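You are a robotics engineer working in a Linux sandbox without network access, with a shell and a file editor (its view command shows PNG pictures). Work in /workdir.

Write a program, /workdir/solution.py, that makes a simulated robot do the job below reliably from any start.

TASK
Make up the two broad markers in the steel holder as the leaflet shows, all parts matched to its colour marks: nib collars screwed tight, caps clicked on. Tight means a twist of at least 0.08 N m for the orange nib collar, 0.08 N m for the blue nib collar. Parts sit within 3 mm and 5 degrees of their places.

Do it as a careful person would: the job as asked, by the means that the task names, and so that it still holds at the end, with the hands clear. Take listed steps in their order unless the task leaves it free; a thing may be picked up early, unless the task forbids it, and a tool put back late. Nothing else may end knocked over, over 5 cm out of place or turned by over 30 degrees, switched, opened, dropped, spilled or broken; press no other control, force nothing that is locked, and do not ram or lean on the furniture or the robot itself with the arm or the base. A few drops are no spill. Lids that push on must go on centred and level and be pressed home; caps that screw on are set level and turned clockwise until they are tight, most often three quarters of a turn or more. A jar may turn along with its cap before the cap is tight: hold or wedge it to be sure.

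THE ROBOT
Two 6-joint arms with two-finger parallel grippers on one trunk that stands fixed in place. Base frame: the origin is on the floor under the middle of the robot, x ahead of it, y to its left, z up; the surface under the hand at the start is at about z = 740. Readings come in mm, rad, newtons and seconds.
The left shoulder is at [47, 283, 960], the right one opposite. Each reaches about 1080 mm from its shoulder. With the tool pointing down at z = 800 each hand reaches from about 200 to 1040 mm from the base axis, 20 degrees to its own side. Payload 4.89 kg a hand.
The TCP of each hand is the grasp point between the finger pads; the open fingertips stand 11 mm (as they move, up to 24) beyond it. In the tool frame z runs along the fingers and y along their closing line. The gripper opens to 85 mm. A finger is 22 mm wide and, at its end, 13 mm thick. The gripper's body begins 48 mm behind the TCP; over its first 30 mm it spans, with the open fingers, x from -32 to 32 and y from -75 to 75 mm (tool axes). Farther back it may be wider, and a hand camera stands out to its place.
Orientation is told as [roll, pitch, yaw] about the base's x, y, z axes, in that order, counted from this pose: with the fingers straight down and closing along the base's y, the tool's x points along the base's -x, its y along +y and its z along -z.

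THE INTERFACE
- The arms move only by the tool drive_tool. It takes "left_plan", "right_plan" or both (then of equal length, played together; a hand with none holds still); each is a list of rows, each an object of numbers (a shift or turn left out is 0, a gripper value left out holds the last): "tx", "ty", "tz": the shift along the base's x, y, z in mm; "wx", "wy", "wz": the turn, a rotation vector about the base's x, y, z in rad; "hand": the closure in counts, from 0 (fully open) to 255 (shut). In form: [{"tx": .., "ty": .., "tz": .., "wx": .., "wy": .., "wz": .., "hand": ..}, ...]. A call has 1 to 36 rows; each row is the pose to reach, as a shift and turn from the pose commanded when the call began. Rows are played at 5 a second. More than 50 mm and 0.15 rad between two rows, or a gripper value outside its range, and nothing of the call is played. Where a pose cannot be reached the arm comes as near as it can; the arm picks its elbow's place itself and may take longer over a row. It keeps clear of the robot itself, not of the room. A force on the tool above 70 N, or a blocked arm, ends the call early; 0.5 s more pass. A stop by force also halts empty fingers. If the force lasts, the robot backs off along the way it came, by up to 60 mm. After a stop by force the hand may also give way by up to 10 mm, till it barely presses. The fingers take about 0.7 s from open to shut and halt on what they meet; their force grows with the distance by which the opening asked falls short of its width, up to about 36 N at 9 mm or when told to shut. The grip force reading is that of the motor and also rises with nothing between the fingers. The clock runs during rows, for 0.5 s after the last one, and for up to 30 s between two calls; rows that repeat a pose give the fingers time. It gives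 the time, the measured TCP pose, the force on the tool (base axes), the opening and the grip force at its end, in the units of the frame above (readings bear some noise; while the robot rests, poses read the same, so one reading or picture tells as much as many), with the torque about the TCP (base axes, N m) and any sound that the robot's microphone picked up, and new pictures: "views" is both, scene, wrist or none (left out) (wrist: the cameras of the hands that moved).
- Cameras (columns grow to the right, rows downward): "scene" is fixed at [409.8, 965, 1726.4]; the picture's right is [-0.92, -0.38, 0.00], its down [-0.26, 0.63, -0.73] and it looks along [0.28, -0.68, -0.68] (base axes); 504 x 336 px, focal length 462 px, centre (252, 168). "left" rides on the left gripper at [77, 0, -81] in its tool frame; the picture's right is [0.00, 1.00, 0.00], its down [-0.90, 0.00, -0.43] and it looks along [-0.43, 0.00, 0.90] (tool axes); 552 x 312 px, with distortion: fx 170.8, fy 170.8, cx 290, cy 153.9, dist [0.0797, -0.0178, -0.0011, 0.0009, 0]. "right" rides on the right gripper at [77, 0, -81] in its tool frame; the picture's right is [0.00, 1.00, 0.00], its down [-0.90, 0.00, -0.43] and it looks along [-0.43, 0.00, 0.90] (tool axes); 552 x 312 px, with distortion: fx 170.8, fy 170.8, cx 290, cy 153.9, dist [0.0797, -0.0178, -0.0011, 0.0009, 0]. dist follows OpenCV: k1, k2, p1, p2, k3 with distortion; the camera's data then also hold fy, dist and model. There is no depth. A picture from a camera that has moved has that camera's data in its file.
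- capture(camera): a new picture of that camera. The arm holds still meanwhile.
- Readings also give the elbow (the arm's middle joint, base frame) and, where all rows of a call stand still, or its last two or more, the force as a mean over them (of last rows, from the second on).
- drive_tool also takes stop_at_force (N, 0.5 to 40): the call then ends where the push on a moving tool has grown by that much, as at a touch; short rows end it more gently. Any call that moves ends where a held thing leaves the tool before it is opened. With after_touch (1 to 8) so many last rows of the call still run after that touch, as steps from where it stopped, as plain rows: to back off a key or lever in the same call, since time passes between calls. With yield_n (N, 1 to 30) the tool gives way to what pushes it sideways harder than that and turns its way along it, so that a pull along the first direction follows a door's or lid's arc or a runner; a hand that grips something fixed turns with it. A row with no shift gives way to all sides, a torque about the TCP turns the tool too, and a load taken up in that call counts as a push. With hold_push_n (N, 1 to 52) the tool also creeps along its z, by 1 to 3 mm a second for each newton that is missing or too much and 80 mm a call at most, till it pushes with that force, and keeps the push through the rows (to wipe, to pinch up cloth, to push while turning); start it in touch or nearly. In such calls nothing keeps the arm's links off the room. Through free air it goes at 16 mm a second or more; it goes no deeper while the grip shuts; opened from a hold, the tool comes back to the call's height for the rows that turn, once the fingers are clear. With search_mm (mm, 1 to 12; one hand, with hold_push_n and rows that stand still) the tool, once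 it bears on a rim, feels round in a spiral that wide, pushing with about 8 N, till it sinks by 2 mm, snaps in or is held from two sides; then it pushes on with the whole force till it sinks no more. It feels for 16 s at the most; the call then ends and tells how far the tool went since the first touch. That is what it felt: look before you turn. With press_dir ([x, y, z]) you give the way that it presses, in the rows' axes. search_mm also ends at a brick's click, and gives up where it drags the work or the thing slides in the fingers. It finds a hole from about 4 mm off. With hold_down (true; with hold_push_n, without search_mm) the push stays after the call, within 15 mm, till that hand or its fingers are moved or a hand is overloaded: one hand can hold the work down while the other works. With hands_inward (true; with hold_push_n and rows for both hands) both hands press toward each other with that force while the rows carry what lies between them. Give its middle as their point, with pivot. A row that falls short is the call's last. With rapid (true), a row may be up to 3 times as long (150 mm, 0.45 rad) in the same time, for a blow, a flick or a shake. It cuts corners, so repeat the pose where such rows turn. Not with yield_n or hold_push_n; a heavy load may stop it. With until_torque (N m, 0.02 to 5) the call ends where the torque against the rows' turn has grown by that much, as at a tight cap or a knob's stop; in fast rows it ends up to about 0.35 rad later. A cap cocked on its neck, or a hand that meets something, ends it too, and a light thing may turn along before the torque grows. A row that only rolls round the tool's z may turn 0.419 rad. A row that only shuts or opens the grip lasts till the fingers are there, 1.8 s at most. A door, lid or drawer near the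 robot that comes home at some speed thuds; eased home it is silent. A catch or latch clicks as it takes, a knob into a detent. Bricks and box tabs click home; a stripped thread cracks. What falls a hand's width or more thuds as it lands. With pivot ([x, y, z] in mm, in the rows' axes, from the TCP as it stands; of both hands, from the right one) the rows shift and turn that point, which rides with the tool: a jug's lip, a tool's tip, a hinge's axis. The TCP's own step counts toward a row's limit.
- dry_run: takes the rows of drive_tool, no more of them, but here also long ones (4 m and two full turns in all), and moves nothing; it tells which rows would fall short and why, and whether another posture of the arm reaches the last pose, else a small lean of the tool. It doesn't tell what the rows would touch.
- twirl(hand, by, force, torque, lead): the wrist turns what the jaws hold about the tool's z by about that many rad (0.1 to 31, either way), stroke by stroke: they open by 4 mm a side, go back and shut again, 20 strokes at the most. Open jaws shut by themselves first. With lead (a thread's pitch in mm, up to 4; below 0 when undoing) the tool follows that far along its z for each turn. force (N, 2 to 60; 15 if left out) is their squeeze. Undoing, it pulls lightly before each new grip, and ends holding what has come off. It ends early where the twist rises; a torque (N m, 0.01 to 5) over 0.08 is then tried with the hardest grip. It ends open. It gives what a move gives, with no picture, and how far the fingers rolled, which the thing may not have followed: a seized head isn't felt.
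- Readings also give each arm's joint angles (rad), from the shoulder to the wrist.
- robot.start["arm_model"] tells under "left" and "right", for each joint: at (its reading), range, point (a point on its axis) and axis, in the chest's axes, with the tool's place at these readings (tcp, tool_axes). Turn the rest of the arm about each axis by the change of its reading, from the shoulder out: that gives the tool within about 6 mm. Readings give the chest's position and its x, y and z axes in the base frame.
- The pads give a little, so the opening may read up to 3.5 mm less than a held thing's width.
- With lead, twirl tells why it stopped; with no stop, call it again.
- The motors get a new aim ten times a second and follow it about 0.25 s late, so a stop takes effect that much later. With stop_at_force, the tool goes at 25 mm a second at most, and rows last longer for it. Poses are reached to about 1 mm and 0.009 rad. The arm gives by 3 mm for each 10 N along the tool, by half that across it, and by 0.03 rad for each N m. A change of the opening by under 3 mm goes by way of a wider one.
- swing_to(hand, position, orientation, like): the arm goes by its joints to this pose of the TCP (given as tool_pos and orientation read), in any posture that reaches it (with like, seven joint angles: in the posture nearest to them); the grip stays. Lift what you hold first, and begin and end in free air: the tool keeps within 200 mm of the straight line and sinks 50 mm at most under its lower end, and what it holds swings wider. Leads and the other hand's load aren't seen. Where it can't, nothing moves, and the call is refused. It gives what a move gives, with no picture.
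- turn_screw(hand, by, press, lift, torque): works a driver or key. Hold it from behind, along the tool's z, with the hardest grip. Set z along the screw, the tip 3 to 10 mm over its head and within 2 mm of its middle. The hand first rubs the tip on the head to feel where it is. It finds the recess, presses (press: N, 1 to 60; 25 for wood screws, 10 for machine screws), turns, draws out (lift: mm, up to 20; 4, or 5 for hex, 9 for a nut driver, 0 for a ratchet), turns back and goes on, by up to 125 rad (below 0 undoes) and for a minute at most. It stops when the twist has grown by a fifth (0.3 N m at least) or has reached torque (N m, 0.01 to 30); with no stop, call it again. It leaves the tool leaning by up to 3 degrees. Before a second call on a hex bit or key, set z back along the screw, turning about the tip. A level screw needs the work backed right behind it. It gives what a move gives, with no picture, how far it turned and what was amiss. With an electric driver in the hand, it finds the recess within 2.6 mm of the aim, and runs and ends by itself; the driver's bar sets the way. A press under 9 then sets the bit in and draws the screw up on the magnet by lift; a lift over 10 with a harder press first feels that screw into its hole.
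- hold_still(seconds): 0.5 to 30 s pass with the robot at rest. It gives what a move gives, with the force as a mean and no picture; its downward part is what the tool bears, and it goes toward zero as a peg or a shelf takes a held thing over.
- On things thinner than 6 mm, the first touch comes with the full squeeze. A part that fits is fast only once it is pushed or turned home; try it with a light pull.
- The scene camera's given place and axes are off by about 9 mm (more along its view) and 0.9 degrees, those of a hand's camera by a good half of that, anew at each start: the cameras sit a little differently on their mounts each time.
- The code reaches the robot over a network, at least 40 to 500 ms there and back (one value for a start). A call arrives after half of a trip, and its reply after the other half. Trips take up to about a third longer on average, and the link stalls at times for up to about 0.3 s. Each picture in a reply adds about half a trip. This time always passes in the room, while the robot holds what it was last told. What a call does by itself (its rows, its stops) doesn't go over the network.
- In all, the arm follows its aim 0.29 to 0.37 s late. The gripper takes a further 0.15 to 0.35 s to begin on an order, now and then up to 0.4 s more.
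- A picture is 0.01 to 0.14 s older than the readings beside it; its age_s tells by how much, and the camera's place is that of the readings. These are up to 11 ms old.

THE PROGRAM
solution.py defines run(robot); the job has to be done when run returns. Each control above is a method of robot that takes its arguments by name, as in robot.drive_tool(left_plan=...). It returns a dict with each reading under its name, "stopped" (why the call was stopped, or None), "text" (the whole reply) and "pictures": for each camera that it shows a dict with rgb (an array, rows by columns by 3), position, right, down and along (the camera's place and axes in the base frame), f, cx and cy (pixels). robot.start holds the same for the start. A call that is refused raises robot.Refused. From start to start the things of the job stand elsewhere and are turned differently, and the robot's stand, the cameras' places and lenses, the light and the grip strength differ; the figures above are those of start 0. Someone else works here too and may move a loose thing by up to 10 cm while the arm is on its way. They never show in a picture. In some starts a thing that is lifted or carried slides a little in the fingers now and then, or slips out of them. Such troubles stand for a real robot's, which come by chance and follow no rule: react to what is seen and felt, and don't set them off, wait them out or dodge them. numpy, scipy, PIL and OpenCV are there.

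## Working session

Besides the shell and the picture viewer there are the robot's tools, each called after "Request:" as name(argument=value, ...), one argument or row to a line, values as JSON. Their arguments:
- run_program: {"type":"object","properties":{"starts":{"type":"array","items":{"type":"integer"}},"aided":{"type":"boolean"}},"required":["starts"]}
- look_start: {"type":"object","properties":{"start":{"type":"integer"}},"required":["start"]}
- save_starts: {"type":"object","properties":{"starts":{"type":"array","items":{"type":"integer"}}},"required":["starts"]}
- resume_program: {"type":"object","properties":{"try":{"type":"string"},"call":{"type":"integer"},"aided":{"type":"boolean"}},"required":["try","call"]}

Start 0 reads:
clock: 0.0
left_tool_pos: [505.2, 243.3, 1094.7]
left_orientation: [0.0, 0.0, 0.0]
left_force: [-0.6, 0.3, 0.2]
left_moment: [0.03, 0.01, -0.02]
left_finger_gap: 84.6
left_gripper_force: 0.0
left_joint angles: [0.094, -0.07, 0.0, 1.761, 1.691, 1.571, 0.094]
left_elbow: [29.4, 419.2, 1380.8]
right_tool_pos: [594.7, -211.5, 1067.1]
right_orientation: [0.0, 0.0, 0.0]
right_force: [-0.8, -0.4, 0.0]
right_moment: [0.01, 0.03, 0.04]
right_finger_gap: 85.1
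right_gripper_force: 0.1
right_joint angles: [0.136, 0.171, 0.0, 1.578, 1.751, 1.571, 0.136]
right_elbow: [129.8, -405.3, 1377.4]
chest position: [0.0, 0.1, 959.9]
chest axes: [[1.0, -0.0004, 0.0], [0.0004, 1.0, 0.0], [0.0, 0.0, 1.0]]
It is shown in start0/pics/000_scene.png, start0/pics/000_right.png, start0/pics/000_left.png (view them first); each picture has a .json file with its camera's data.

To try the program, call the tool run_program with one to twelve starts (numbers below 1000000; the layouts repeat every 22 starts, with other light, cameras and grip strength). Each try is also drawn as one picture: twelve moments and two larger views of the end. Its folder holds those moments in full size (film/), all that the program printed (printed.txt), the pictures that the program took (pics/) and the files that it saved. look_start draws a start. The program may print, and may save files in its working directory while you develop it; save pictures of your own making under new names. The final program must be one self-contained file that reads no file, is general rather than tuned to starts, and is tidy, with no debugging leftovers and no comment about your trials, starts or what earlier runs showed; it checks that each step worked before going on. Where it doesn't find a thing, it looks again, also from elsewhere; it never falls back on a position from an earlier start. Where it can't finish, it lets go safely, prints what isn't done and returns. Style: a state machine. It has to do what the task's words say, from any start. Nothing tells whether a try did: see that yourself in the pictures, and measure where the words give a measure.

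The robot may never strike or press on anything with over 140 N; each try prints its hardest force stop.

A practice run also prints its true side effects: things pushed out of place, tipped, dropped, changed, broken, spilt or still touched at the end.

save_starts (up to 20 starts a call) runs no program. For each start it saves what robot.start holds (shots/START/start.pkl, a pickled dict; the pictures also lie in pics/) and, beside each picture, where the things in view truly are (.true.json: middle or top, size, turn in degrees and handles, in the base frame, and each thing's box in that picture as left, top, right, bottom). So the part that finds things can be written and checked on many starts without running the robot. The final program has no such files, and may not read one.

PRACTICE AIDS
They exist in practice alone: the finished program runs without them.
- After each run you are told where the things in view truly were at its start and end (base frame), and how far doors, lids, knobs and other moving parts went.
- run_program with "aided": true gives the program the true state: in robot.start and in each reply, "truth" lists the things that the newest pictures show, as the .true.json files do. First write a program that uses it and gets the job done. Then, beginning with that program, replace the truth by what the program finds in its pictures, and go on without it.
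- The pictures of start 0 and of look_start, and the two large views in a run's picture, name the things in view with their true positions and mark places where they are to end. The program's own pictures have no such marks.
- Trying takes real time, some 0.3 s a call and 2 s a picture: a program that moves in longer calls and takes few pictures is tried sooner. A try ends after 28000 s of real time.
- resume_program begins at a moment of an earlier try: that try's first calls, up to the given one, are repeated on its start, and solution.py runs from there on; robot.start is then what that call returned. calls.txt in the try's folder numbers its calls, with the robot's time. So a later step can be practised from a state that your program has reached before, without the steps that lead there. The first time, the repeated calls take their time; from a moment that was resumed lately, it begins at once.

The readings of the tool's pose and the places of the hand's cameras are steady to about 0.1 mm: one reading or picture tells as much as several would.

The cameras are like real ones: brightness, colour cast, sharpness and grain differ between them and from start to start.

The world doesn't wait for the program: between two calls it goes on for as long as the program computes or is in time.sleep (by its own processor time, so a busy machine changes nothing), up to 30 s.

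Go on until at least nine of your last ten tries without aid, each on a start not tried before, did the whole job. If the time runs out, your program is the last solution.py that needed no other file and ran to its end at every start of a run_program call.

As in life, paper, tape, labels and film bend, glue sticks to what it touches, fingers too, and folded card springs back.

```bash
cd /workdir; ls -laR . | head -50; cat start0/pics/*.json; nproc; free -g; python3 -c "import cv2, scipy, numpy; print(cv2.__version__, scipy.__version__, numpy.__version__)"; python3 --version
```

```text
.:
total 16
drwxr-xr-x  4 agent agent 4096 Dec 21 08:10 .
drwxr-xr-x 22 root  root  4096 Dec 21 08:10 ..
drwxr-xr-x  2 agent agent 4096 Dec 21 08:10 pics
drwxr-xr-x  3 agent agent 4096 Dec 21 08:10 start0

./pics:
total 8
drwxr-xr-x 2 agent agent 4096 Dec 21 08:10 .
drwxr-xr-x 4 agent agent 4096 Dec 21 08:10 ..

./start0:
total 12
drwxr-xr-x 3 agent agent 4096 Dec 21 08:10 .
drwxr-xr-x 4 agent agent 4096 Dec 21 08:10 ..
drwxr-xr-x 2 agent agent 4096 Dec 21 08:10 pics

./start0/pics:
total 716
drwxr-xr-x 2 agent agent   4096 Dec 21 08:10 .
drwxr-xr-x 3 agent agent   4096 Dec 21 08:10 ..
-rw-r--r-- 1 agent agent    272 Jan  1  1970 000_left.json
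-rw-r--r-- 1 agent agent 230148 Jan  1  1970 000_left.png
-rw-r--r-- 1 agent agent    272 Jan  1  1970 000_right.json
-rw-r--r-- 1 agent agent 220571 Jan  1  1970 000_right.png
-rw-r--r-- 1 agent agent    196 Jan  1  1970 000_scene.json
-rw-r--r-- 1 agent agent 257912 Jan  1  1970 000_scene.png
{"position": [427.8, 243.5, 1176.3], "right": [0.0015, 1.0, 0.0031], "down": [0.9031, -0.0026, 0.4294], "along": [0.4294, 0.0022, -0.9031], "f": 170.8, "cx": 290.0, "cy": 153.9, "fy": 170.8, "dist": [0.0797, -0.0178, -0.0011, 0.0009, 0], "model": "radial", "age_s": 0.042}{"position": [517.5, -211.0, 1148.4], "right": [0.0012, 1.0, 0.0028], "down": [0.9031, -0.0024, 0.4295], "along": [0.4295, 0.002, -0.9031], "f": 170.8, "cx": 290.0, "cy": 153.9, "fy": 170.8, "dist": [0.0797, -0.0178, -0.0011, 0.0009, 0], "model": "radial", "age_s": 0.038}{"position": [409.8, 965.0, 1726.4], "right": [-0.9231, -0.3845, 0.0], "down": [-0.2607, 0.626, -0.7349], "along": [0.2826, -0.6784, -0.6781], "f": 461.6, "cx": 252.0, "cy": 168.0, "age_s": 0.046}2
               total        used        free      shared  buff/cache   available
Mem:               3           0           3           0           0           3
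Swap:              0           0           0
4.12.0 1.16.1 2.3.5
Python 3.13.15
```

View /workdir/start0/pics/000_scene.png

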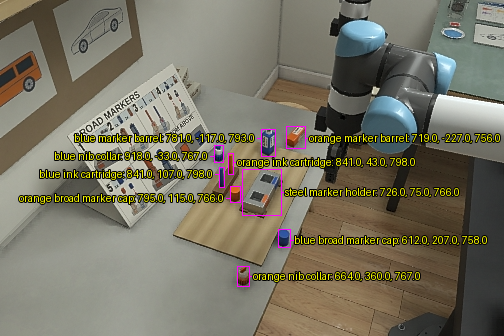

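View /workdir/start0/pics/000_right.png

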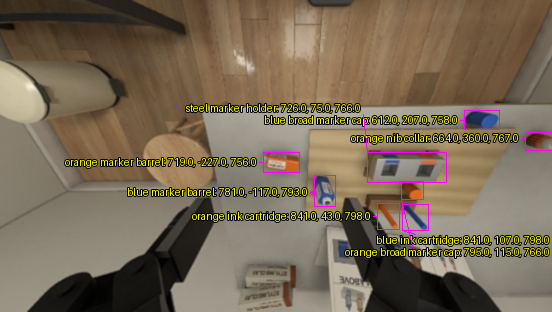

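View /workdir/start0/pics/000_left.png

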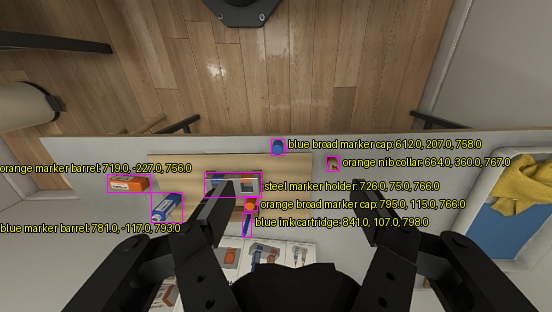

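Request:
save_starts(
  starts=[0,1,2,3,4,5,6,7,8,9,10,11,12,13,14,15,16,17,18,19],
)

```text
shots/0: start.pkl, pics/000_scene.true.json, pics/000_right.true.json, pics/000_left.true.json
shots/1: start.pkl, pics/000_scene.true.json, pics/000_right.true.json, pics/000_left.true.json
shots/2: start.pkl, pics/000_scene.true.json, pics/000_right.true.json, pics/000_left.true.json
shots/3: start.pkl, pics/000_scene.true.json, pics/000_right.true.json, pics/000_left.true.json
shots/4: start.pkl, pics/000_scene.true.json, pics/000_right.true.json, pics/000_left.true.json
shots/5: start.pkl, pics/000_scene.true.json, pics/000_right.true.json, pics/000_left.true.json
shots/6: start.pkl, pics/000_scene.true.json, pics/000_right.true.json, pics/000_left.true.json
shots/7: start.pkl, pics/000_scene.true.json, pics/000_right.true.json, pics/000_left.true.json
shots/8: start.pkl, pics/000_scene.true.json, pics/000_right.true.json, pics/000_left.true.json
shots/9: start.pkl, pics/000_scene.true.json, pics/000_right.true.json, pics/000_left.true.json
shots/10: start.pkl, pics/000_scene.true.json, pics/000_right.true.json, pics/000_left.true.json
shots/11: start.pkl, pics/000_scene.true.json, pics/000_right.true.json, pics/000_left.true.json
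shots/12: start.pkl, pics/000_scene.true.json, pics/000_right.true.json, pics/000_left.true.json
shots/13: start.pkl, pics/000_scene.true.json, pics/000_right.true.json, pics/000_left.true.json
shots/14: start.pkl, pics/000_scene.true.json, pics/000_right.true.json, pics/000_left.true.json
shots/15: start.pkl, pics/000_scene.true.json, pics/000_right.true.json, pics/000_left.true.json
shots/16: start.pkl, pics/000_scene.true.json, pics/000_right.true.json, pics/000_left.true.json
shots/17: start.pkl, pics/000_scene.true.json, pics/000_right.true.json, pics/000_left.true.json
shots/18: start.pkl, pics/000_scene.true.json, pics/000_right.true.json, pics/000_left.true.json
shots/19: start.pkl, pics/000_scene.true.json, pics/000_right.true.json, pics/000_left.true.json
```

Request:
look_start(
  start=1,
)

```text
clock: 0.0
left_tool_pos: [620.6, 417.1, 1052.6]
left_orientation: [0.0, 0.0, 0.0]
left_force: [0.7, -0.2, -0.2]
left_moment: [-0.01, 0.01, -0.02]
left_finger_gap: 85.2
left_gripper_force: 0.0
left_joint angles: [-0.237, 0.145, 0.0, 1.646, 1.792, 1.571, -0.237]
left_elbow: [123.3, 427.6, 1382.0]
right_tool_pos: [603.7, -183.8, 1050.8]
right_orientation: [0.0, 0.0, 0.0]
right_force: [-0.4, 0.2, 0.1]
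right_moment: [-0.01, -0.01, 0.0]
right_finger_gap: 85.4
right_gripper_force: 0.1
right_joint angles: [0.182, 0.223, 0.0, 1.557, 1.78, 1.571, 0.183]
right_elbow: [152.8, -397.2, 1377.3]
chest position: [-0.0, -0.0, 959.9]
chest axes: [[1.0, -0.0004, 0.0], [0.0004, 1.0, 0.0], [0.0, 0.0, 1.0]]
pictures: runs/002_start1/pics/000_scene.png, runs/002_start1/pics/000_right.png, runs/002_start1/pics/000_left.png
```

Request:
save_starts(
  starts=[20,21],
)

```text
shots/20: start.pkl, pics/000_scene.true.json, pics/000_right.true.json, pics/000_left.true.json
shots/21: start.pkl, pics/000_scene.true.json, pics/000_right.true.json, pics/000_left.true.json
```

```bash
cd /workdir; ls -R shots/0 runs; cat shots/0/pics/000_scene.true.json; python3 -c "
import pickle
s=pickle.load(open('shots/0/start.pkl','rb'))
for k,v in s.items():
    if k!='pictures': print(k,':',v)
    else:
        for c,p in v.items(): print(c,{a:(b if a!='rgb' else b.shape) for a,b in p.items()})
"
```

```text
runs:
002_start1

runs/002_start1:
pics

runs/002_start1/pics:
000_left.json
000_left.png
000_right.json
000_right.png
000_scene.json
000_scene.png

shots/0:
pics
start.pkl

shots/0/pics:
000_left.json
000_left.png
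000_left.true.json
000_right.json
000_right.png
000_right.true.json
000_scene.json
000_scene.png
000_scene.true.json
{"time_s": 0.0, "things": [{"name": "orange marker barrel", "centre": [719.0, -227.0, 756.0], "size": [32.0, 32.0, 90.0], "yaw": 170.0, "tilt": 90, "foot_top_z": [740.0, 772.0], "box": [286, 126, 305, 148]}, {"name": "orange ink cartridge", "centre": [841.0, 43.0, 798.0], "size": [13.0, 13.0, 96.0], "yaw": -90.0, "tilt": 0, "foot_top_z": [750.0, 846.0], "box": [228, 153, 233, 174]}, {"name": "blue marker barrel", "centre": [781.0, -117.0, 793.0], "size": [32.0, 32.0, 90.0], "yaw": -15.0, "tilt": 0, "foot_top_z": [748.0, 838.0], "box": [261, 129, 275, 156]}, {"name": "blue ink cartridge", "centre": [841.0, 107.0, 798.0], "size": [13.0, 13.0, 96.0], "yaw": -90.0, "tilt": 0, "foot_top_z": [750.0, 846.0], "box": [219, 167, 224, 187]}, {"name": "orange nib collar", "centre": [664.0, 360.0, 767.0], "size": [30.0, 30.0, 54.0], "yaw": 64.0, "tilt": 0, "foot_top_z": [740.0, 794.0], "box": [237, 266, 249, 286]}, {"name": "orange broad marker cap", "centre": [795.0, 115.0, 766.0], "size": [30.0, 30.0, 37.0], "yaw": 117.0, "tilt": 0, "foot_top_z": [748.0, 785.0], "box": [230, 186, 240, 202]}, {"name": "blue nib collar", "centre": [918.0, -33.0, 767.0], "size": [30.0, 30.0, 54.0], "yaw": -174.0, "tilt": 0, "foot_top_z": [740.0, 794.0], "box": [214, 145, 223, 162]}, {"name": "blue broad marker cap", "centre": [612.0, 207.0, 758.0], "size": [30.0, 30.0, 37.0], "yaw": 75.0, "tilt": 0, "foot_top_z": [740.0, 777.0], "box": [278, 229, 290, 247]}, {"name": "steel marker holder", "centre": [726.0, 75.0, 766.0], "size": [148.0, 62.0, 36.0], "yaw": -90.0, "tilt": 0, "foot_top_z": [748.0, 784.0], "box": [242, 169, 281, 215]}]}stopped : None
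text : clock: 0.0
left_tool_pos: [505.2, 243.3, 1094.7]
left_orientation: [0.0, 0.0, 0.0]
left_force: [-0.6, 0.3, 0.2]
left_moment: [0.03, 0.01, -0.02]
left_finger_gap: 84.6
left_gripper_force: 0.0
left_joint angles: [0.094, -0.07, 0.0, 1.761, 1.691, 1.571, 0.094]
left_elbow: [29.4, 419.2, 1380.8]
right_tool_pos: [594.7, -211.5, 1067.1]
right_orientation: [0.0, 0.0, 0.0]
right_force: [-0.8, -0.4, 0.0]
right_moment: [0.01, 0.03, 0.04]
right_finger_gap: 85.1
right_gripper_force: 0.1
right_joint angles: [0.136, 0.171, 0.0, 1.578, 1.751, 1.571, 0.136]
right_elbow: [129.8, -405.3, 1377.4]
chest position: [0.0, 0.1, 959.9]
chest axes: [[1.0, -0.0004, 0.0], [0.0004, 1.0, 0.0], [0.0, 0.0, 1.0]]
clock : 0.0
left_tool_pos : [505.2, 243.3, 1094.7]
left_orientation : [0.0, 0.0, 0.0]
left_force : [-0.6, 0.3, 0.2]
left_moment : [0.03, 0.01, -0.02]
left_finger_gap : 84.6
left_gripper_force : 0.0
left_joint angles : [0.094, -0.07, 0.0, 1.761, 1.691, 1.571, 0.094]
left_elbow : [29.4, 419.2, 1380.8]
right_tool_pos : [594.7, -211.5, 1067.1]
right_orientation : [0.0, 0.0, 0.0]
right_force : [-0.8, -0.4, 0.0]
right_moment : [0.01, 0.03, 0.04]
right_finger_gap : 85.1
right_gripper_force : 0.1
right_joint angles : [0.136, 0.171, 0.0, 1.578, 1.751, 1.571, 0.136]
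right_elbow : [129.8, -405.3, 1377.4]
chest position : [0.0, 0.1, 959.9]
chest axes : [[1.0, -0.0004, 0.0], [0.0004, 1.0, 0.0], [0.0, 0.0, 1.0]]
scene {'position': array([ 409.8,  965. , 1726.4]), 'right': array([-0.9231, -0.3845,  0.    ]), 'down': array([-0.2607,  0.626 , -0.7349]), 'along': array([ 0.2826, -0.6784, -0.6781]), 'f': 461.6, 'cx': 252.0, 'cy': 168.0, 'age_s': 0.046, 'rgb': (336, 504, 3)}
right {'position': array([ 517.5, -211. , 1148.4]), 'right': array([0.0012, 1.    , 0.0028]), 'down': array([ 0.9031, -0.0024,  0.4295]), 'along': array([ 0.4295,  0.002 , -0.9031]), 'f': 170.8, 'cx': 290.0, 'cy': 153.9, 'fy': 170.8, 'dist': array([ 0.0797, -0.0178, -0.0011,  0.0009,  0.    ]), 'model': 'radial', 'age_s': 0.038, 'rgb': (312, 552, 3)}
left {'position': array([ 427.8,  243.5, 1176.3]), 'right': array([0.0015, 1.    , 0.0031]), 'down': array([ 0.9031, -0.0026,  0.4294]), 'along': array([ 0.4294,  0.0022, -0.9031]), 'f': 170.8, 'cx': 290.0, 'cy': 153.9, 'fy': 170.8, 'dist': array([ 0.0797, -0.0178, -0.0011,  0.0009,  0.    ]), 'model': 'radial', 'age_s': 0.042, 'rgb': (312, 552, 3)}
arm_model : {'left': {'at': [0.0939, -0.06981, 0.0, 1.76174, 1.69192, 1.5708, 0.09338], 'range': [[-2.96706, 2.96706], [-1.65806, 1.95477], [0.0, 0.0], [0.03491, 2.86234], [-1.15192, 4.76475], [-2.96706, 2.96706], [-3.05433, 3.05433]], 'point': [[60.0, 420.0, 0.0], [47.1, 282.6, 0.0], [47.1, 282.6, 0.0], [29.9, 415.8, 424.0], [417.3, 379.3, 376.6], [405.4, 252.9, 376.6], [504.9, 243.5, 276.6]], 'axis': [[0.0, 0.0, -1.0], [0.0938, 0.9956, 0.0], [0.0, 0.0, 0.0], [0.0938, 0.9956, 0.0], [-0.0938, -0.9956, 0.0], [0.9956, -0.0938, 0.0], [0.0, 0.0001, 1.0]], 'slides': [False, False, False, False, False, False, False], 'tcp': [504.9, 243.5, 134.6], 'tool_axes': [[-1.0, 0.0005, 0.0], [0.0005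, 1.0, -0.0001], [0.0, -0.0001, -1.0]]}, 'right': {'at': [0.13648, 0.17139, 0.0, 1.57848, 1.74987, 1.5708, 0.13701], 'range': [[-2.96706, 2.96706], [-1.65806, 1.95477], [0.0, 0.0], [0.03491, 2.86234], [-1.15192, 4.76475], [-2.96706, 2.96706], [-3.05433, 3.05433]], 'point': [[60.0, -420.0, 0.0], [41.2, -283.3, 0.0], [41.2, -283.3, 0.0], [130.8, -403.2, 418.8], [513.0, -350.7, 349.0], [495.7, -224.9, 349.0], [594.8, -211.3, 249.0]], 'axis': [[0.0, 0.0, 1.0], [-0.1361, 0.9907, 0.0], [0.0, 0.0, 0.0], [-0.1361, 0.9907, 0.0], [0.1361, -0.9907, 0.0], [-0.9907, -0.1361, -0.0001], [0.0001, 0.0, -1.0]], 'slides': [False, False, False, False, False, False, False], 'tcp': [594.8, -211.3, 106.9], 'tool_axes': [[-1.0, 0.0004, -0.0001], [0.0004, 1.0, 0.0], [0.0001, 0.0, -1.0]]}}
```

```bash
cd /workdir; mkdir -p tmp; cat > show_truth.py <<'E'
import json,glob,sys,pickle
for s in range(22):
    d={}
    for c in ('scene','left','right'):
        for t in json.load(open(f'shots/{s}/pics/000_{c}.true.json'))['things']:
            d.setdefault(t['name'],dict(t,seen=''))['seen']+=c[0]
    st=pickle.load(open(f'shots/{s}/start.pkl','rb'))
    print('START',s,st['left_tool_pos'],st['right_tool_pos'],st['pictures']['scene']['position'],st['pictures']['left']['f'],st['pictures']['right']['f'],st['pictures']['left']['rgb'].shape)
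    for n in sorted(d):
        t=d[n]
        print('   %-26s'%n,t['centre'],t['size'],'yaw',t['yaw'],'tilt',t['tilt'],t['foot_top_z'],t['seen'],{k:v for k,v in t.items() if k not in('name','centre','size','yaw','tilt','foot_top_z','box','seen')} or '')
E
python3 show_truth.py
```

```text
START 0 [505.2, 243.3, 1094.7] [594.7, -211.5, 1067.1] [ 409.8  965.  1726.4] 170.8 170.8 (312, 552, 3)
   blue broad marker cap      [612.0, 207.0, 758.0] [30.0, 30.0, 37.0] yaw 75.0 tilt 0 [740.0, 777.0] slr 
   blue ink cartridge         [841.0, 107.0, 798.0] [13.0, 13.0, 96.0] yaw -90.0 tilt 0 [750.0, 846.0] slr 
   blue marker barrel         [781.0, -117.0, 793.0] [32.0, 32.0, 90.0] yaw -15.0 tilt 0 [748.0, 838.0] slr 
   blue nib collar            [918.0, -33.0, 767.0] [30.0, 30.0, 54.0] yaw -174.0 tilt 0 [740.0, 794.0] slr 
   orange broad marker cap    [795.0, 115.0, 766.0] [30.0, 30.0, 37.0] yaw 117.0 tilt 0 [748.0, 785.0] slr 
   orange ink cartridge       [841.0, 43.0, 798.0] [13.0, 13.0, 96.0] yaw -90.0 tilt 0 [750.0, 846.0] slr 
   orange marker barrel       [719.0, -227.0, 756.0] [32.0, 32.0, 90.0] yaw 170.0 tilt 90 [740.0, 772.0] slr 
   orange nib collar          [664.0, 360.0, 767.0] [30.0, 30.0, 54.0] yaw 64.0 tilt 0 [740.0, 794.0] slr 
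   steel marker holder        [726.0, 75.0, 766.0] [148.0, 62.0, 36.0] yaw -90.0 tilt 0 [748.0, 784.0] slr 
START 1 [620.6, 417.1, 1052.6] [603.7, -183.8, 1050.8] [ 738.6  697.  1566.1] 170.8 170.8 (312, 552, 3)
   blue broad marker cap      [925.0, 135.0, 758.0] [30.0, 30.0, 37.0] yaw 153.0 tilt 0 [740.0, 777.0] slr 
   blue ink cartridge         [841.0, 157.0, 798.0] [13.0, 13.0, 96.0] yaw -90.0 tilt 0 [750.0, 846.0] slr 
   blue marker barrel         [887.0, 337.0, 793.0] [32.0, 32.0, 90.0] yaw 94.0 tilt 0 [748.0, 838.0] slr 
   blue nib collar            [935.0, 45.0, 767.0] [30.0, 30.0, 54.0] yaw -144.0 tilt 0 [740.0, 794.0] slr 
   orange broad marker cap    [732.0, -173.0, 758.0] [30.0, 30.0, 37.0] yaw 99.0 tilt 0 [740.0, 777.0] slr 
   orange ink cartridge       [841.0, 93.0, 798.0] [13.0, 13.0, 96.0] yaw -90.0 tilt 0 [750.0, 846.0] slr 
   orange marker barrel       [652.0, -44.0, 793.0] [32.0, 32.0, 90.0] yaw 0.0 tilt 0 [748.0, 838.0] slr 
   orange nib collar          [871.0, 281.0, 775.0] [30.0, 30.0, 54.0] yaw 173.0 tilt 0 [748.0, 802.0] slr 
   steel marker holder        [726.0, 125.0, 766.0] [148.0, 62.0, 36.0] yaw -90.0 tilt 0 [748.0, 784.0] slr 
START 2 [692.3, 329.4, 1014.2] [528.9, -185.2, 1039.0] [ 536.3 -703.9 1358.6] 170.8 170.8 (312, 552, 3)
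   blue broad marker cap      [885.0, 172.0, 766.0] [30.0, 30.0, 37.0] yaw 172.0 tilt 0 [748.0, 785.0] slr 
   blue ink cartridge         [841.0, 7.0, 798.0] [13.0, 13.0, 96.0] yaw -90.0 tilt 0 [750.0, 846.0] slr 
   blue marker barrel         [684.0, 163.0, 793.0] [32.0, 32.0, 90.0] yaw -105.0 tilt 0 [748.0, 838.0] slr 
   blue nib collar            [787.0, -39.0, 775.0] [30.0, 30.0, 54.0] yaw -173.0 tilt 0 [748.0, 802.0] slr 
   marker project board       [766.0, -25.0, 757.0] [460.0, 260.0, 34.0] yaw -90.0 tilt 0 [740.0, 774.0] slr 
   orange broad marker cap    [600.0, -83.0, 754.0] [30.0, 30.0, 37.0] yaw 84.0 tilt 90 [736.0, 773.0] slr 
   orange ink cartridge       [841.0, -57.0, 798.0] [13.0, 13.0, 96.0] yaw -90.0 tilt 0 [750.0, 846.0] slr 
   orange marker barrel       [741.0, -319.0, 785.0] [32.0, 32.0, 90.0] yaw -94.0 tilt 0 [740.0, 830.0] slr 
   orange nib collar          [750.0, 137.0, 775.0] [30.0, 30.0, 54.0] yaw -179.0 tilt 0 [748.0, 802.0] slr 
   steel marker holder        [726.0, -25.0, 766.0] [148.0, 62.0, 36.0] yaw -90.0 tilt 0 [748.0, 784.0] slr 
START 3 [527.4, 190.2, 1064.1] [693.6, -350.4, 999.5] [ 581.1  665.5 1424. ] 170.8 170.8 (312, 552, 3)
   blue broad marker cap      [916.0, -199.0, 755.0] [30.0, 30.0, 37.0] yaw 90.0 tilt 90 [734.0, 776.0] slr 
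   blue ink cartridge         [841.0, 7.0, 798.0] [13.0, 13.0, 96.0] yaw -90.0 tilt 0 [750.0, 846.0] slr 
   blue marker barrel         [955.0, 112.0, 756.0] [32.0, 32.0, 90.0] yaw -173.0 tilt 90 [740.0, 772.0] slr 
   blue nib collar            [667.0, -236.0, 775.0] [30.0, 30.0, 54.0] yaw 68.0 tilt 0 [748.0, 802.0] slr 
   marker project board       [766.0, -25.0, 757.0] [460.0, 260.0, 34.0] yaw -90.0 tilt 0 [740.0, 774.0] slr 
   orange broad marker cap    [931.0, -76.0, 758.0] [30.0, 30.0, 37.0] yaw -58.0 tilt 0 [740.0, 777.0] slr 
   orange ink cartridge       [841.0, -57.0, 798.0] [13.0, 13.0, 96.0] yaw -90.0 tilt 0 [750.0, 846.0] slr 
   orange marker barrel       [786.0, -152.0, 793.0] [32.0, 32.0, 90.0] yaw 30.0 tilt 0 [748.0, 838.0] slr 
   orange nib collar          [642.0, 78.0, 775.0] [30.0, 30.0, 54.0] yaw 94.0 tilt 0 [748.0, 802.0] slr 
   steel marker holder        [726.0, -25.0, 766.0] [148.0, 62.0, 36.0] yaw -90.0 tilt 0 [748.0, 784.0] slr 
START 4 [678.4, 407.0, 1027.1] [579.8, -187.1, 1047.1] [ 760.2 -530.2 1519.9] 170.8 170.8 (312, 552, 3)
   blue broad marker cap      [694.0, 152.0, 766.0] [30.0, 30.0, 37.0] yaw 66.0 tilt 0 [748.0, 785.0] slr 
   blue ink cartridge         [891.0, 107.0, 798.0] [13.0, 13.0, 96.0] yaw -90.0 tilt 0 [750.0, 846.0] slr 
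   blue marker barrel         [835.0, 211.0, 793.0] [32.0, 32.0, 90.0] yaw -156.0 tilt 0 [748.0, 838.0] slr 
   blue nib collar            [932.0, 137.0, 775.0] [30.0, 30.0, 54.0] yaw 179.0 tilt 0 [748.0, 802.0] slr 
   orange broad marker cap    [925.0, -45.0, 766.0] [30.0, 30.0, 37.0] yaw 165.0 tilt 0 [748.0, 785.0] slr 
   orange ink cartridge       [891.0, 43.0, 798.0] [13.0, 13.0, 96.0] yaw -90.0 tilt 0 [750.0, 846.0] slr 
   orange marker barrel       [757.0, -242.0, 756.0] [32.0, 32.0, 90.0] yaw 178.0 tilt 90 [740.0, 772.0] slr 
   orange nib collar          [712.0, 361.0, 755.0] [30.0, 30.0, 54.0] yaw -7.0 tilt 90 [734.0, 776.0] slr 
   steel marker holder        [776.0, 75.0, 766.0] [148.0, 62.0, 36.0] yaw -90.0 tilt 0 [748.0, 784.0] slr 
START 5 [458.4, 388.0, 1088.1] [591.5, -126.1, 1041.4] [ 581.2  792.  1535.7] 170.8 170.8 (312, 552, 3)
   blue broad marker cap      [637.0, 153.0, 766.0] [30.0, 30.0, 37.0] yaw 107.0 tilt 0 [748.0, 785.0] slr 
   blue ink cartridge         [841.0, 157.0, 798.0] [13.0, 13.0, 96.0] yaw -90.0 tilt 0 [750.0, 846.0] slr 
   blue marker barrel         [749.0, 386.0, 785.0] [32.0, 32.0, 90.0] yaw 56.0 tilt 0 [740.0, 830.0] slr 
   blue nib collar            [647.0, 4.0, 775.0] [30.0, 30.0, 54.0] yaw -61.0 tilt 0 [748.0, 802.0] slr 
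   marker project board       [766.0, 125.0, 757.0] [460.0, 260.0, 34.0] yaw -90.0 tilt 0 [740.0, 774.0] slr 
   orange broad marker cap    [756.0, -78.0, 766.0] [30.0, 30.0, 37.0] yaw -34.0 tilt 0 [748.0, 785.0] slr 
   orange ink cartridge       [841.0, 93.0, 798.0] [13.0, 13.0, 96.0] yaw -90.0 tilt 0 [750.0, 846.0] slr 
   orange marker barrel       [673.0, 272.0, 793.0] [32.0, 32.0, 90.0] yaw -39.0 tilt 0 [748.0, 838.0] slr 
   orange nib collar          [608.0, 63.0, 767.0] [30.0, 30.0, 54.0] yaw -34.0 tilt 0 [740.0, 794.0] slr 
   steel marker holder        [726.0, 125.0, 766.0] [148.0, 62.0, 36.0] yaw -90.0 tilt 0 [748.0, 784.0] slr 
START 6 [644.1, 215.3, 1026.7] [555.4, -351.1, 1036.3] [ 339.8 -908.9 1705.2] 170.8 170.8 (312, 552, 3)
   blue broad marker cap      [614.0, -160.0, 758.0] [30.0, 30.0, 37.0] yaw -42.0 tilt 0 [740.0, 777.0] slr 
   blue ink cartridge         [841.0, 7.0, 798.0] [13.0, 13.0, 96.0] yaw -90.0 tilt 0 [750.0, 846.0] slr 
   blue marker barrel         [852.0, -176.0, 793.0] [32.0, 32.0, 90.0] yaw 125.0 tilt 0 [748.0, 838.0] slr 
   blue nib collar            [931.0, -26.0, 767.0] [30.0, 30.0, 54.0] yaw -29.0 tilt 0 [740.0, 794.0] slr 
   marker project board       [766.0, -25.0, 757.0] [460.0, 260.0, 34.0] yaw -90.0 tilt 0 [740.0, 774.0] slr 
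   orange broad marker cap    [672.0, -153.0, 766.0] [30.0, 30.0, 37.0] yaw -128.0 tilt 0 [748.0, 785.0] slr 
   orange ink cartridge       [841.0, -57.0, 798.0] [13.0, 13.0, 96.0] yaw -90.0 tilt 0 [750.0, 846.0] slr 
   orange marker barrel       [920.0, -127.0, 785.0] [32.0, 32.0, 90.0] yaw -42.0 tilt 0 [740.0, 830.0] slr 
   orange nib collar          [839.0, 61.0, 775.0] [30.0, 30.0, 54.0] yaw -39.0 tilt 0 [748.0, 802.0] slr 
   steel marker holder        [726.0, -25.0, 766.0] [148.0, 62.0, 36.0] yaw -90.0 tilt 0 [748.0, 784.0] slr 
START 7 [592.1, 202.6, 1004.4] [698.8, -323.9, 1007.5] [ 719.1  663.8 1381.3] 170.8 170.8 (312, 552, 3)
   blue broad marker cap      [857.0, 177.0, 755.0] [30.0, 30.0, 37.0] yaw 178.0 tilt 89 [736.0, 773.0] slr 
   blue ink cartridge         [891.0, -43.0, 798.0] [13.0, 13.0, 96.0] yaw -90.0 tilt 0 [750.0, 846.0] slr 
   blue marker barrel         [657.0, 116.0, 785.0] [32.0, 32.0, 90.0] yaw -155.0 tilt 0 [740.0, 830.0] slr 
   blue nib collar            [1009.0, -225.0, 753.0] [30.0, 30.0, 54.0] yaw -98.0 tilt 111 [728.0, 778.0] slr 
   marker project board       [816.0, -75.0, 757.0] [460.0, 260.0, 34.0] yaw -90.0 tilt 0 [740.0, 774.0] slr 
   orange broad marker cap    [886.0, 3.0, 766.0] [30.0, 30.0, 37.0] yaw -30.0 tilt 0 [748.0, 785.0] slr 
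   orange ink cartridge       [891.0, -107.0, 798.0] [13.0, 13.0, 96.0] yaw -90.0 tilt 0 [750.0, 846.0] slr 
   orange marker barrel       [854.0, -348.0, 785.0] [32.0, 32.0, 90.0] yaw -33.0 tilt 0 [740.0, 830.0] slr 
   orange nib collar          [796.0, 86.0, 775.0] [30.0, 30.0, 54.0] yaw 89.0 tilt 0 [748.0, 802.0] slr 
   steel marker holder        [776.0, -75.0, 766.0] [148.0, 62.0, 36.0] yaw -90.0 tilt 0 [748.0, 784.0] slr 
START 8 [670.0, 439.5, 1020.1] [623.4, -165.3, 1013.9] [ 626.6  180.9 1731. ] 170.8 170.8 (312, 552, 3)
   blue broad marker cap      [930.0, -31.0, 758.0] [30.0, 30.0, 37.0] yaw 148.0 tilt 0 [740.0, 777.0] slr 
   blue ink cartridge         [841.0, 107.0, 798.0] [13.0, 13.0, 96.0] yaw -90.0 tilt 0 [750.0, 846.0] slr 
   blue marker barrel         [764.0, 363.0, 756.0] [32.0, 32.0, 90.0] yaw 164.0 tilt 90 [740.0, 772.0] slr 
   blue nib collar            [662.0, 132.0, 775.0] [30.0, 30.0, 54.0] yaw -101.0 tilt 0 [748.0, 802.0] slr 
   marker project board       [766.0, 75.0, 757.0] [460.0, 260.0, 34.0] yaw -90.0 tilt 0 [740.0, 774.0] slr 
   orange broad marker cap    [944.0, 50.0, 758.0] [30.0, 30.0, 37.0] yaw -155.0 tilt 0 [740.0, 777.0] slr 
   orange ink cartridge       [841.0, 43.0, 798.0] [13.0, 13.0, 96.0] yaw -90.0 tilt 0 [750.0, 846.0] slr 
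   orange marker barrel       [849.0, -53.0, 793.0] [32.0, 32.0, 90.0] yaw 149.0 tilt 0 [748.0, 838.0] slr 
   orange nib collar          [692.0, 363.0, 755.0] [30.0, 30.0, 54.0] yaw -4.0 tilt 90 [735.0, 774.0] slr 
   steel marker holder        [726.0, 75.0, 766.0] [148.0, 62.0, 36.0] yaw -90.0 tilt 0 [748.0, 784.0] slr 
START 9 [643.0, 211.8, 999.2] [595.4, -267.2, 1021.0] [ 426.2  -94.3 1714.2] 170.8 170.8 (312, 552, 3)
   blue broad marker cap      [783.0, 299.0, 758.0] [30.0, 30.0, 37.0] yaw 135.0 tilt 0 [740.0, 777.0] slr 
   blue ink cartridge         [841.0, 7.0, 798.0] [13.0, 13.0, 96.0] yaw -90.0 tilt 0 [750.0, 846.0] slr 
   blue marker barrel         [962.0, 78.0, 756.0] [32.0, 32.0, 90.0] yaw -171.0 tilt 90 [740.0, 772.0] slr 
   blue nib collar            [802.0, -303.0, 767.0] [30.0, 30.0, 54.0] yaw -150.0 tilt 0 [740.0, 794.0] slr 
   marker project board       [766.0, -25.0, 757.0] [460.0, 260.0, 34.0] yaw -90.0 tilt 0 [740.0, 774.0] slr 
   orange broad marker cap    [620.0, -149.0, 758.0] [30.0, 30.0, 37.0] yaw -161.0 tilt 0 [740.0, 777.0] slr 
   orange ink cartridge       [841.0, -57.0, 798.0] [13.0, 13.0, 96.0] yaw -90.0 tilt 0 [750.0, 846.0] slr 
   orange marker barrel       [647.0, -89.0, 793.0] [32.0, 32.0, 90.0] yaw -164.0 tilt 0 [748.0, 838.0] slr 
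   orange nib collar          [877.0, 272.0, 753.0] [30.0, 30.0, 54.0] yaw -154.0 tilt 111 [727.0, 779.0] slr 
   steel marker holder        [726.0, -25.0, 766.0] [148.0, 62.0, 36.0] yaw -90.0 tilt 0 [748.0, 784.0] slr 
START 10 [516.6, 217.4, 1021.3] [667.8, -274.7, 1029.2] [ 401.3  782.7 1762.6] 170.8 170.8 (312, 552, 3)
   blue broad marker cap      [618.0, -6.0, 762.0] [30.0, 30.0, 37.0] yaw -128.0 tilt 17 [738.0, 786.0] slr 
   blue ink cartridge         [841.0, 7.0, 798.0] [13.0, 13.0, 96.0] yaw -90.0 tilt 0 [750.0, 846.0] slr 
   blue marker barrel         [825.0, 267.0, 785.0] [32.0, 32.0, 90.0] yaw -175.0 tilt 0 [740.0, 830.0] slr 
   blue nib collar            [761.0, -313.0, 767.0] [30.0, 30.0, 54.0] yaw 112.0 tilt 0 [740.0, 794.0] slr 
   marker project board       [766.0, -25.0, 757.0] [460.0, 260.0, 34.0] yaw -90.0 tilt 0 [740.0, 774.0] slr 
   orange broad marker cap    [823.0, 60.0, 766.0] [30.0, 30.0, 37.0] yaw 78.0 tilt 0 [748.0, 785.0] slr 
   orange ink cartridge       [841.0, -57.0, 798.0] [13.0, 13.0, 96.0] yaw -90.0 tilt 0 [750.0, 846.0] slr 
   orange marker barrel       [654.0, 171.0, 793.0] [32.0, 32.0, 90.0] yaw -75.0 tilt 0 [748.0, 838.0] slr 
   orange nib collar          [877.0, 6.0, 775.0] [30.0, 30.0, 54.0] yaw -174.0 tilt 0 [748.0, 802.0] slr 
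   steel marker holder        [726.0, -25.0, 766.0] [148.0, 62.0, 36.0] yaw -90.0 tilt 0 [748.0, 784.0] slr 
START 11 [523.3, 313.1, 1028.1] [533.5, -171.4, 1102.4] [ 569.9  887.4 1770.4] 170.8 170.8 (312, 552, 3)
   blue broad marker cap      [854.0, -160.0, 766.0] [30.0, 30.0, 37.0] yaw 158.0 tilt 0 [748.0, 785.0] slr 
   blue ink cartridge         [841.0, 57.0, 798.0] [13.0, 13.0, 96.0] yaw -90.0 tilt 0 [750.0, 846.0] slr 
   blue marker barrel         [640.0, 107.0, 793.0] [32.0, 32.0, 90.0] yaw -107.0 tilt 0 [748.0, 838.0] slr 
   blue nib collar            [784.0, -110.0, 775.0] [30.0, 30.0, 54.0] yaw -115.0 tilt 0 [748.0, 802.0] slr 
   orange broad marker cap    [889.0, 13.0, 766.0] [30.0, 30.0, 37.0] yaw 179.0 tilt 0 [748.0, 785.0] slr 
   orange ink cartridge       [841.0, -7.0, 798.0] [13.0, 13.0, 96.0] yaw -90.0 tilt 0 [750.0, 846.0] slr 
   orange marker barrel       [929.0, 147.0, 785.0] [32.0, 32.0, 90.0] yaw 9.0 tilt 0 [740.0, 830.0] slr 
   orange nib collar          [805.0, 247.0, 775.0] [30.0, 30.0, 54.0] yaw 6.0 tilt 0 [748.0, 802.0] slr 
   steel marker holder        [726.0, 25.0, 766.0] [148.0, 62.0, 36.0] yaw -90.0 tilt 0 [748.0, 784.0] slr 
START 12 [518.9, 338.8, 1004.9] [548.2, -115.8, 1085.1] [ 736.2 -536.4 1344.1] 170.8 170.8 (312, 552, 3)
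   blue broad marker cap      [801.0, 115.0, 766.0] [30.0, 30.0, 37.0] yaw -87.0 tilt 0 [748.0, 785.0] slr 
   blue ink cartridge         [841.0, 107.0, 798.0] [13.0, 13.0, 96.0] yaw -90.0 tilt 0 [750.0, 846.0] slr 
   blue marker barrel         [771.0, 282.0, 793.0] [32.0, 32.0, 90.0] yaw 17.0 tilt 0 [748.0, 838.0] slr 
   blue nib collar            [789.0, 37.0, 775.0] [30.0, 30.0, 54.0] yaw -178.0 tilt 0 [748.0, 802.0] slr 
   marker project board       [766.0, 75.0, 757.0] [460.0, 260.0, 34.0] yaw -90.0 tilt 0 [740.0, 774.0] slr 
   orange broad marker cap    [667.0, 52.0, 766.0] [30.0, 30.0, 37.0] yaw 87.0 tilt 0 [748.0, 785.0] slr 
   orange ink cartridge       [841.0, 43.0, 798.0] [13.0, 13.0, 96.0] yaw -90.0 tilt 0 [750.0, 846.0] slr 
   orange marker barrel       [766.0, 217.0, 793.0] [32.0, 32.0, 90.0] yaw 11.0 tilt 0 [748.0, 838.0] slr 
   orange nib collar          [718.0, 394.0, 767.0] [30.0, 30.0, 54.0] yaw 23.0 tilt 0 [740.0, 794.0] slr 
   steel marker holder        [726.0, 75.0, 766.0] [148.0, 62.0, 36.0] yaw -90.0 tilt 0 [748.0, 784.0] slr 
START 13 [692.8, 375.3, 1006.3] [517.8, -214.3, 1036.2] [ 618.8 -447.2 1617.4] 170.8 170.8 (312, 552, 3)
   blue broad marker cap      [915.0, 278.0, 755.0] [30.0, 30.0, 37.0] yaw 3.0 tilt 89 [733.0, 776.0] slr 
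   blue ink cartridge         [891.0, 57.0, 798.0] [13.0, 13.0, 96.0] yaw -90.0 tilt 0 [750.0, 846.0] slr 
   blue marker barrel         [715.0, 205.0, 793.0] [32.0, 32.0, 90.0] yaw -64.0 tilt 0 [748.0, 838.0] slr 
   blue nib collar            [866.0, -86.0, 775.0] [30.0, 30.0, 54.0] yaw -78.0 tilt 0 [748.0, 802.0] slr 
   orange broad marker cap    [973.0, -15.0, 758.0] [30.0, 30.0, 37.0] yaw 42.0 tilt 0 [740.0, 777.0] slr 
   orange ink cartridge       [891.0, -7.0, 798.0] [13.0, 13.0, 96.0] yaw -90.0 tilt 0 [750.0, 846.0] slr 
   orange marker barrel       [879.0, -283.0, 756.0] [32.0, 32.0, 90.0] yaw 179.0 tilt 90 [740.0, 772.0] slr 
   orange nib collar          [917.0, 116.0, 775.0] [30.0, 30.0, 54.0] yaw -102.0 tilt 0 [748.0, 802.0] slr 
   steel marker holder        [776.0, 25.0, 766.0] [148.0, 62.0, 36.0] yaw -90.0 tilt 0 [748.0, 784.0] slr 
START 14 [619.3, 254.9, 1087.2] [524.0, -199.0, 1103.6] [ 656.4  829.3 1848.3] 170.8 170.8 (312, 552, 3)
   blue broad marker cap      [772.0, 114.0, 766.0] [30.0, 30.0, 37.0] yaw 113.0 tilt 0 [748.0, 785.0] slr 
   blue ink cartridge         [841.0, 7.0, 798.0] [13.0, 13.0, 96.0] yaw -90.0 tilt 0 [750.0, 846.0] slr 
   blue marker barrel         [830.0, 82.0, 793.0] [32.0, 32.0, 90.0] yaw 76.0 tilt 0 [748.0, 838.0] slr 
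   blue nib collar            [932.0, 48.0, 767.0] [30.0, 30.0, 54.0] yaw 77.0 tilt 0 [740.0, 794.0] slr 
   orange broad marker cap    [761.0, -178.0, 766.0] [30.0, 30.0, 37.0] yaw -74.0 tilt 0 [748.0, 785.0] slr 
   orange ink cartridge       [841.0, -57.0, 798.0] [13.0, 13.0, 96.0] yaw -90.0 tilt 0 [750.0, 846.0] slr 
   orange marker barrel       [610.0, -100.0, 785.0] [32.0, 32.0, 90.0] yaw -126.0 tilt 0 [740.0, 830.0] slr 
   orange nib collar          [660.0, 182.0, 775.0] [30.0, 30.0, 54.0] yaw -92.0 tilt 0 [748.0, 802.0] slr 
   steel marker holder        [726.0, -25.0, 766.0] [148.0, 62.0, 36.0] yaw -90.0 tilt 0 [748.0, 784.0] slr 
START 15 [634.7, 428.2, 1065.9] [542.4, -141.2, 1098.3] [ 773.4  814.5 1415.9] 170.8 170.8 (312, 552, 3)
   blue broad marker cap      [725.0, 366.0, 758.0] [30.0, 30.0, 37.0] yaw 70.0 tilt 0 [740.0, 777.0] slr 
   blue ink cartridge         [841.0, 107.0, 798.0] [13.0, 13.0, 96.0] yaw -90.0 tilt 0 [750.0, 846.0] slr 
   blue marker barrel         [675.0, 248.0, 793.0] [32.0, 32.0, 90.0] yaw -108.0 tilt 0 [748.0, 838.0] slr 
   blue nib collar            [724.0, -60.0, 775.0] [30.0, 30.0, 54.0] yaw -28.0 tilt 0 [748.0, 802.0] slr 
   orange broad marker cap    [795.0, -37.0, 766.0] [30.0, 30.0, 37.0] yaw -80.0 tilt 0 [748.0, 785.0] slr 
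   orange ink cartridge       [841.0, 43.0, 798.0] [13.0, 13.0, 96.0] yaw -90.0 tilt 0 [750.0, 846.0] slr 
   orange marker barrel       [798.0, 38.0, 793.0] [32.0, 32.0, 90.0] yaw -109.0 tilt 0 [748.0, 838.0] slr 
   orange nib collar          [609.0, 122.0, 767.0] [30.0, 30.0, 54.0] yaw 103.0 tilt 0 [740.0, 794.0] slr 
   steel marker holder        [726.0, 75.0, 766.0] [148.0, 62.0, 36.0] yaw -90.0 tilt 0 [748.0, 784.0] slr 
START 16 [527.4, 308.0, 1002.8] [574.7, -220.9, 1098.0] [ 535.4  746.1 1401. ] 170.8 170.8 (312, 552, 3)
   blue broad marker cap      [852.0, 114.0, 766.0] [30.0, 30.0, 37.0] yaw 149.0 tilt 0 [748.0, 785.0] slr 
   blue ink cartridge         [841.0, 57.0, 798.0] [13.0, 13.0, 96.0] yaw -90.0 tilt 0 [750.0, 846.0] slr 
   blue marker barrel         [942.0, 49.0, 756.0] [32.0, 32.0, 90.0] yaw 128.0 tilt 90 [740.0, 772.0] slr 
   blue nib collar            [612.0, 111.0, 767.0] [30.0, 30.0, 54.0] yaw 7.0 tilt 0 [740.0, 794.0] slr 
   orange broad marker cap    [653.0, 174.0, 766.0] [30.0, 30.0, 37.0] yaw 121.0 tilt 0 [748.0, 785.0] slr 
   orange ink cartridge       [841.0, -7.0, 798.0] [13.0, 13.0, 96.0] yaw -90.0 tilt 0 [750.0, 846.0] slr 
   orange marker barrel       [655.0, -197.0, 793.0] [32.0, 32.0, 90.0] yaw -2.0 tilt 0 [748.0, 838.0] slr 
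   orange nib collar          [723.0, 237.0, 775.0] [30.0, 30.0, 54.0] yaw 5.0 tilt 0 [748.0, 802.0] slr 
   steel marker holder        [726.0, 25.0, 766.0] [148.0, 62.0, 36.0] yaw -90.0 tilt 0 [748.0, 784.0] slr 
START 17 [659.0, 383.8, 1009.7] [611.9, -159.8, 1103.0] [ 121.9  972.4 1572.3] 170.8 170.8 (312, 552, 3)
   blue broad marker cap      [822.0, -80.0, 766.0] [30.0, 30.0, 37.0] yaw 116.0 tilt 0 [748.0, 785.0] slr 
   blue ink cartridge         [891.0, 157.0, 798.0] [13.0, 13.0, 96.0] yaw -90.0 tilt 0 [750.0, 846.0] slr 
   blue marker barrel         [708.0, 211.0, 793.0] [32.0, 32.0, 90.0] yaw -13.0 tilt 0 [748.0, 838.0] slr 
   blue nib collar            [660.0, -17.0, 767.0] [30.0, 30.0, 54.0] yaw 93.0 tilt 0 [740.0, 794.0] slr 
   marker project board       [816.0, 125.0, 757.0] [460.0, 260.0, 34.0] yaw -90.0 tilt 0 [740.0, 774.0] slr 
   orange broad marker cap    [690.0, 144.0, 766.0] [30.0, 30.0, 37.0] yaw 29.0 tilt 0 [748.0, 785.0] slr 
   orange ink cartridge       [891.0, 93.0, 798.0] [13.0, 13.0, 96.0] yaw -90.0 tilt 0 [750.0, 846.0] slr 
   orange marker barrel       [973.0, 239.0, 785.0] [32.0, 32.0, 90.0] yaw 22.0 tilt 0 [740.0, 830.0] slr 
   orange nib collar          [939.0, 301.0, 775.0] [30.0, 30.0, 54.0] yaw 105.0 tilt 0 [748.0, 802.0] slr 
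   steel marker holder        [776.0, 125.0, 766.0] [148.0, 62.0, 36.0] yaw -90.0 tilt 0 [748.0, 784.0] slr 
START 18 [547.9, 308.0, 1014.8] [505.6, -242.1, 1063.9] [ 532.8 -549.7 1576.7] 170.8 170.8 (312, 552, 3)
   blue broad marker cap      [676.0, 304.0, 766.0] [30.0, 30.0, 37.0] yaw 64.0 tilt 0 [748.0, 785.0] slr 
   blue ink cartridge         [841.0, 107.0, 798.0] [13.0, 13.0, 96.0] yaw -90.0 tilt 0 [750.0, 846.0] slr 
   blue marker barrel         [752.0, 197.0, 793.0] [32.0, 32.0, 90.0] yaw -107.0 tilt 0 [748.0, 838.0] slr 
   blue nib collar            [747.0, -151.0, 775.0] [30.0, 30.0, 54.0] yaw 95.0 tilt 0 [748.0, 802.0] slr 
   marker project board       [766.0, 75.0, 757.0] [460.0, 260.0, 34.0] yaw -90.0 tilt 0 [740.0, 774.0] slr 
   orange broad marker cap    [850.0, -15.0, 766.0] [30.0, 30.0, 37.0] yaw 178.0 tilt 0 [748.0, 785.0] slr 
   orange ink cartridge       [841.0, 43.0, 798.0] [13.0, 13.0, 96.0] yaw -90.0 tilt 0 [750.0, 846.0] slr 
   orange marker barrel       [892.0, 101.0, 793.0] [32.0, 32.0, 90.0] yaw -54.0 tilt 0 [748.0, 838.0] slr 
   orange nib collar          [652.0, -21.0, 775.0] [30.0, 30.0, 54.0] yaw -1.0 tilt 0 [748.0, 802.0] slr 
   steel marker holder        [726.0, 75.0, 766.0] [148.0, 62.0, 36.0] yaw -90.0 tilt 0 [748.0, 784.0] slr 
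START 19 [536.2, 163.0, 1094.8] [545.2, -355.4, 1066.4] [ 506.4  601.5 1397.2] 170.8 170.8 (312, 552, 3)
   blue broad marker cap      [614.0, -65.0, 755.0] [30.0, 30.0, 37.0] yaw -93.0 tilt 89 [736.0, 773.0] slr 
   blue ink cartridge         [841.0, -43.0, 798.0] [13.0, 13.0, 96.0] yaw -90.0 tilt 0 [750.0, 846.0] slr 
   blue marker barrel         [659.0, -153.0, 793.0] [32.0, 32.0, 90.0] yaw 167.0 tilt 0 [748.0, 838.0] slr 
   blue nib collar            [881.0, -59.0, 775.0] [30.0, 30.0, 54.0] yaw -62.0 tilt 0 [748.0, 802.0] slr 
   orange broad marker cap    [620.0, 6.0, 758.0] [30.0, 30.0, 37.0] yaw 14.0 tilt 0 [740.0, 777.0] slr 
   orange ink cartridge       [841.0, -107.0, 798.0] [13.0, 13.0, 96.0] yaw -90.0 tilt 0 [750.0, 846.0] slr 
   orange marker barrel       [833.0, -293.0, 793.0] [32.0, 32.0, 90.0] yaw 42.0 tilt 0 [748.0, 838.0] slr 
   orange nib collar          [832.0, 150.0, 775.0] [30.0, 30.0, 54.0] yaw -32.0 tilt 0 [748.0, 802.0] slr 
   steel marker holder        [726.0, -75.0, 766.0] [148.0, 62.0, 36.0] yaw -90.0 tilt 0 [748.0, 784.0] slr 
START 20 [551.3, 280.5, 1105.2] [543.4, -138.0, 1016.7] [ 527.7 -441.  1599.3] 170.8 170.8 (312, 552, 3)
   blue broad marker cap      [824.0, -36.0, 766.0] [30.0, 30.0, 37.0] yaw -75.0 tilt 0 [748.0, 785.0] slr 
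   blue ink cartridge         [841.0, 107.0, 798.0] [13.0, 13.0, 96.0] yaw -90.0 tilt 0 [750.0, 846.0] slr 
   blue marker barrel         [647.0, 233.0, 793.0] [32.0, 32.0, 90.0] yaw -73.0 tilt 0 [748.0, 838.0] slr 
   blue nib collar            [615.0, -79.0, 767.0] [30.0, 30.0, 54.0] yaw 153.0 tilt 0 [740.0, 794.0] slr 
   marker project board       [766.0, 75.0, 757.0] [460.0, 260.0, 34.0] yaw -90.0 tilt 0 [740.0, 774.0] slr 
   orange broad marker cap    [673.0, -82.0, 766.0] [30.0, 30.0, 37.0] yaw 25.0 tilt 0 [748.0, 785.0] slr 
   orange ink cartridge       [841.0, 43.0, 798.0] [13.0, 13.0, 96.0] yaw -90.0 tilt 0 [750.0, 846.0] slr 
   orange marker barrel       [917.0, -104.0, 785.0] [32.0, 32.0, 90.0] yaw 90.0 tilt 0 [740.0, 830.0] slr 
   orange nib collar          [700.0, 203.0, 775.0] [30.0, 30.0, 54.0] yaw 34.0 tilt 0 [748.0, 802.0] slr 
   steel marker holder        [726.0, 75.0, 766.0] [148.0, 62.0, 36.0] yaw -90.0 tilt 0 [748.0, 784.0] slr 
START 21 [530.2, 181.8, 1086.0] [531.9, -177.0, 1009.0] [ 184.2  851.7 1572. ] 170.8 170.8 (312, 552, 3)
   blue broad marker cap      [809.0, 180.0, 766.0] [30.0, 30.0, 37.0] yaw 53.0 tilt 0 [748.0, 785.0] slr 
   blue ink cartridge         [841.0, 7.0, 798.0] [13.0, 13.0, 96.0] yaw -90.0 tilt 0 [750.0, 846.0] slr 
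   blue marker barrel         [923.0, 55.0, 785.0] [32.0, 32.0, 90.0] yaw 19.0 tilt 0 [740.0, 830.0] slr 
   blue nib collar            [646.0, -84.0, 775.0] [30.0, 30.0, 54.0] yaw 176.0 tilt 0 [748.0, 802.0] slr 
   marker project board       [766.0, -25.0, 757.0] [460.0, 260.0, 34.0] yaw -90.0 tilt 0 [740.0, 774.0] slr 
   orange broad marker cap    [922.0, -79.0, 758.0] [30.0, 30.0, 37.0] yaw 25.0 tilt 0 [740.0, 777.0] slr 
   orange ink cartridge       [841.0, -57.0, 798.0] [13.0, 13.0, 96.0] yaw -90.0 tilt 0 [750.0, 846.0] slr 
   orange marker barrel       [717.0, -183.0, 793.0] [32.0, 32.0, 90.0] yaw -166.0 tilt 0 [748.0, 838.0] slr 
   orange nib collar          [695.0, 186.0, 775.0] [30.0, 30.0, 54.0] yaw -115.0 tilt 0 [748.0, 802.0] slr 
   steel marker holder        [726.0, -25.0, 766.0] [148.0, 62.0, 36.0] yaw -90.0 tilt 0 [748.0, 784.0] slr 
```

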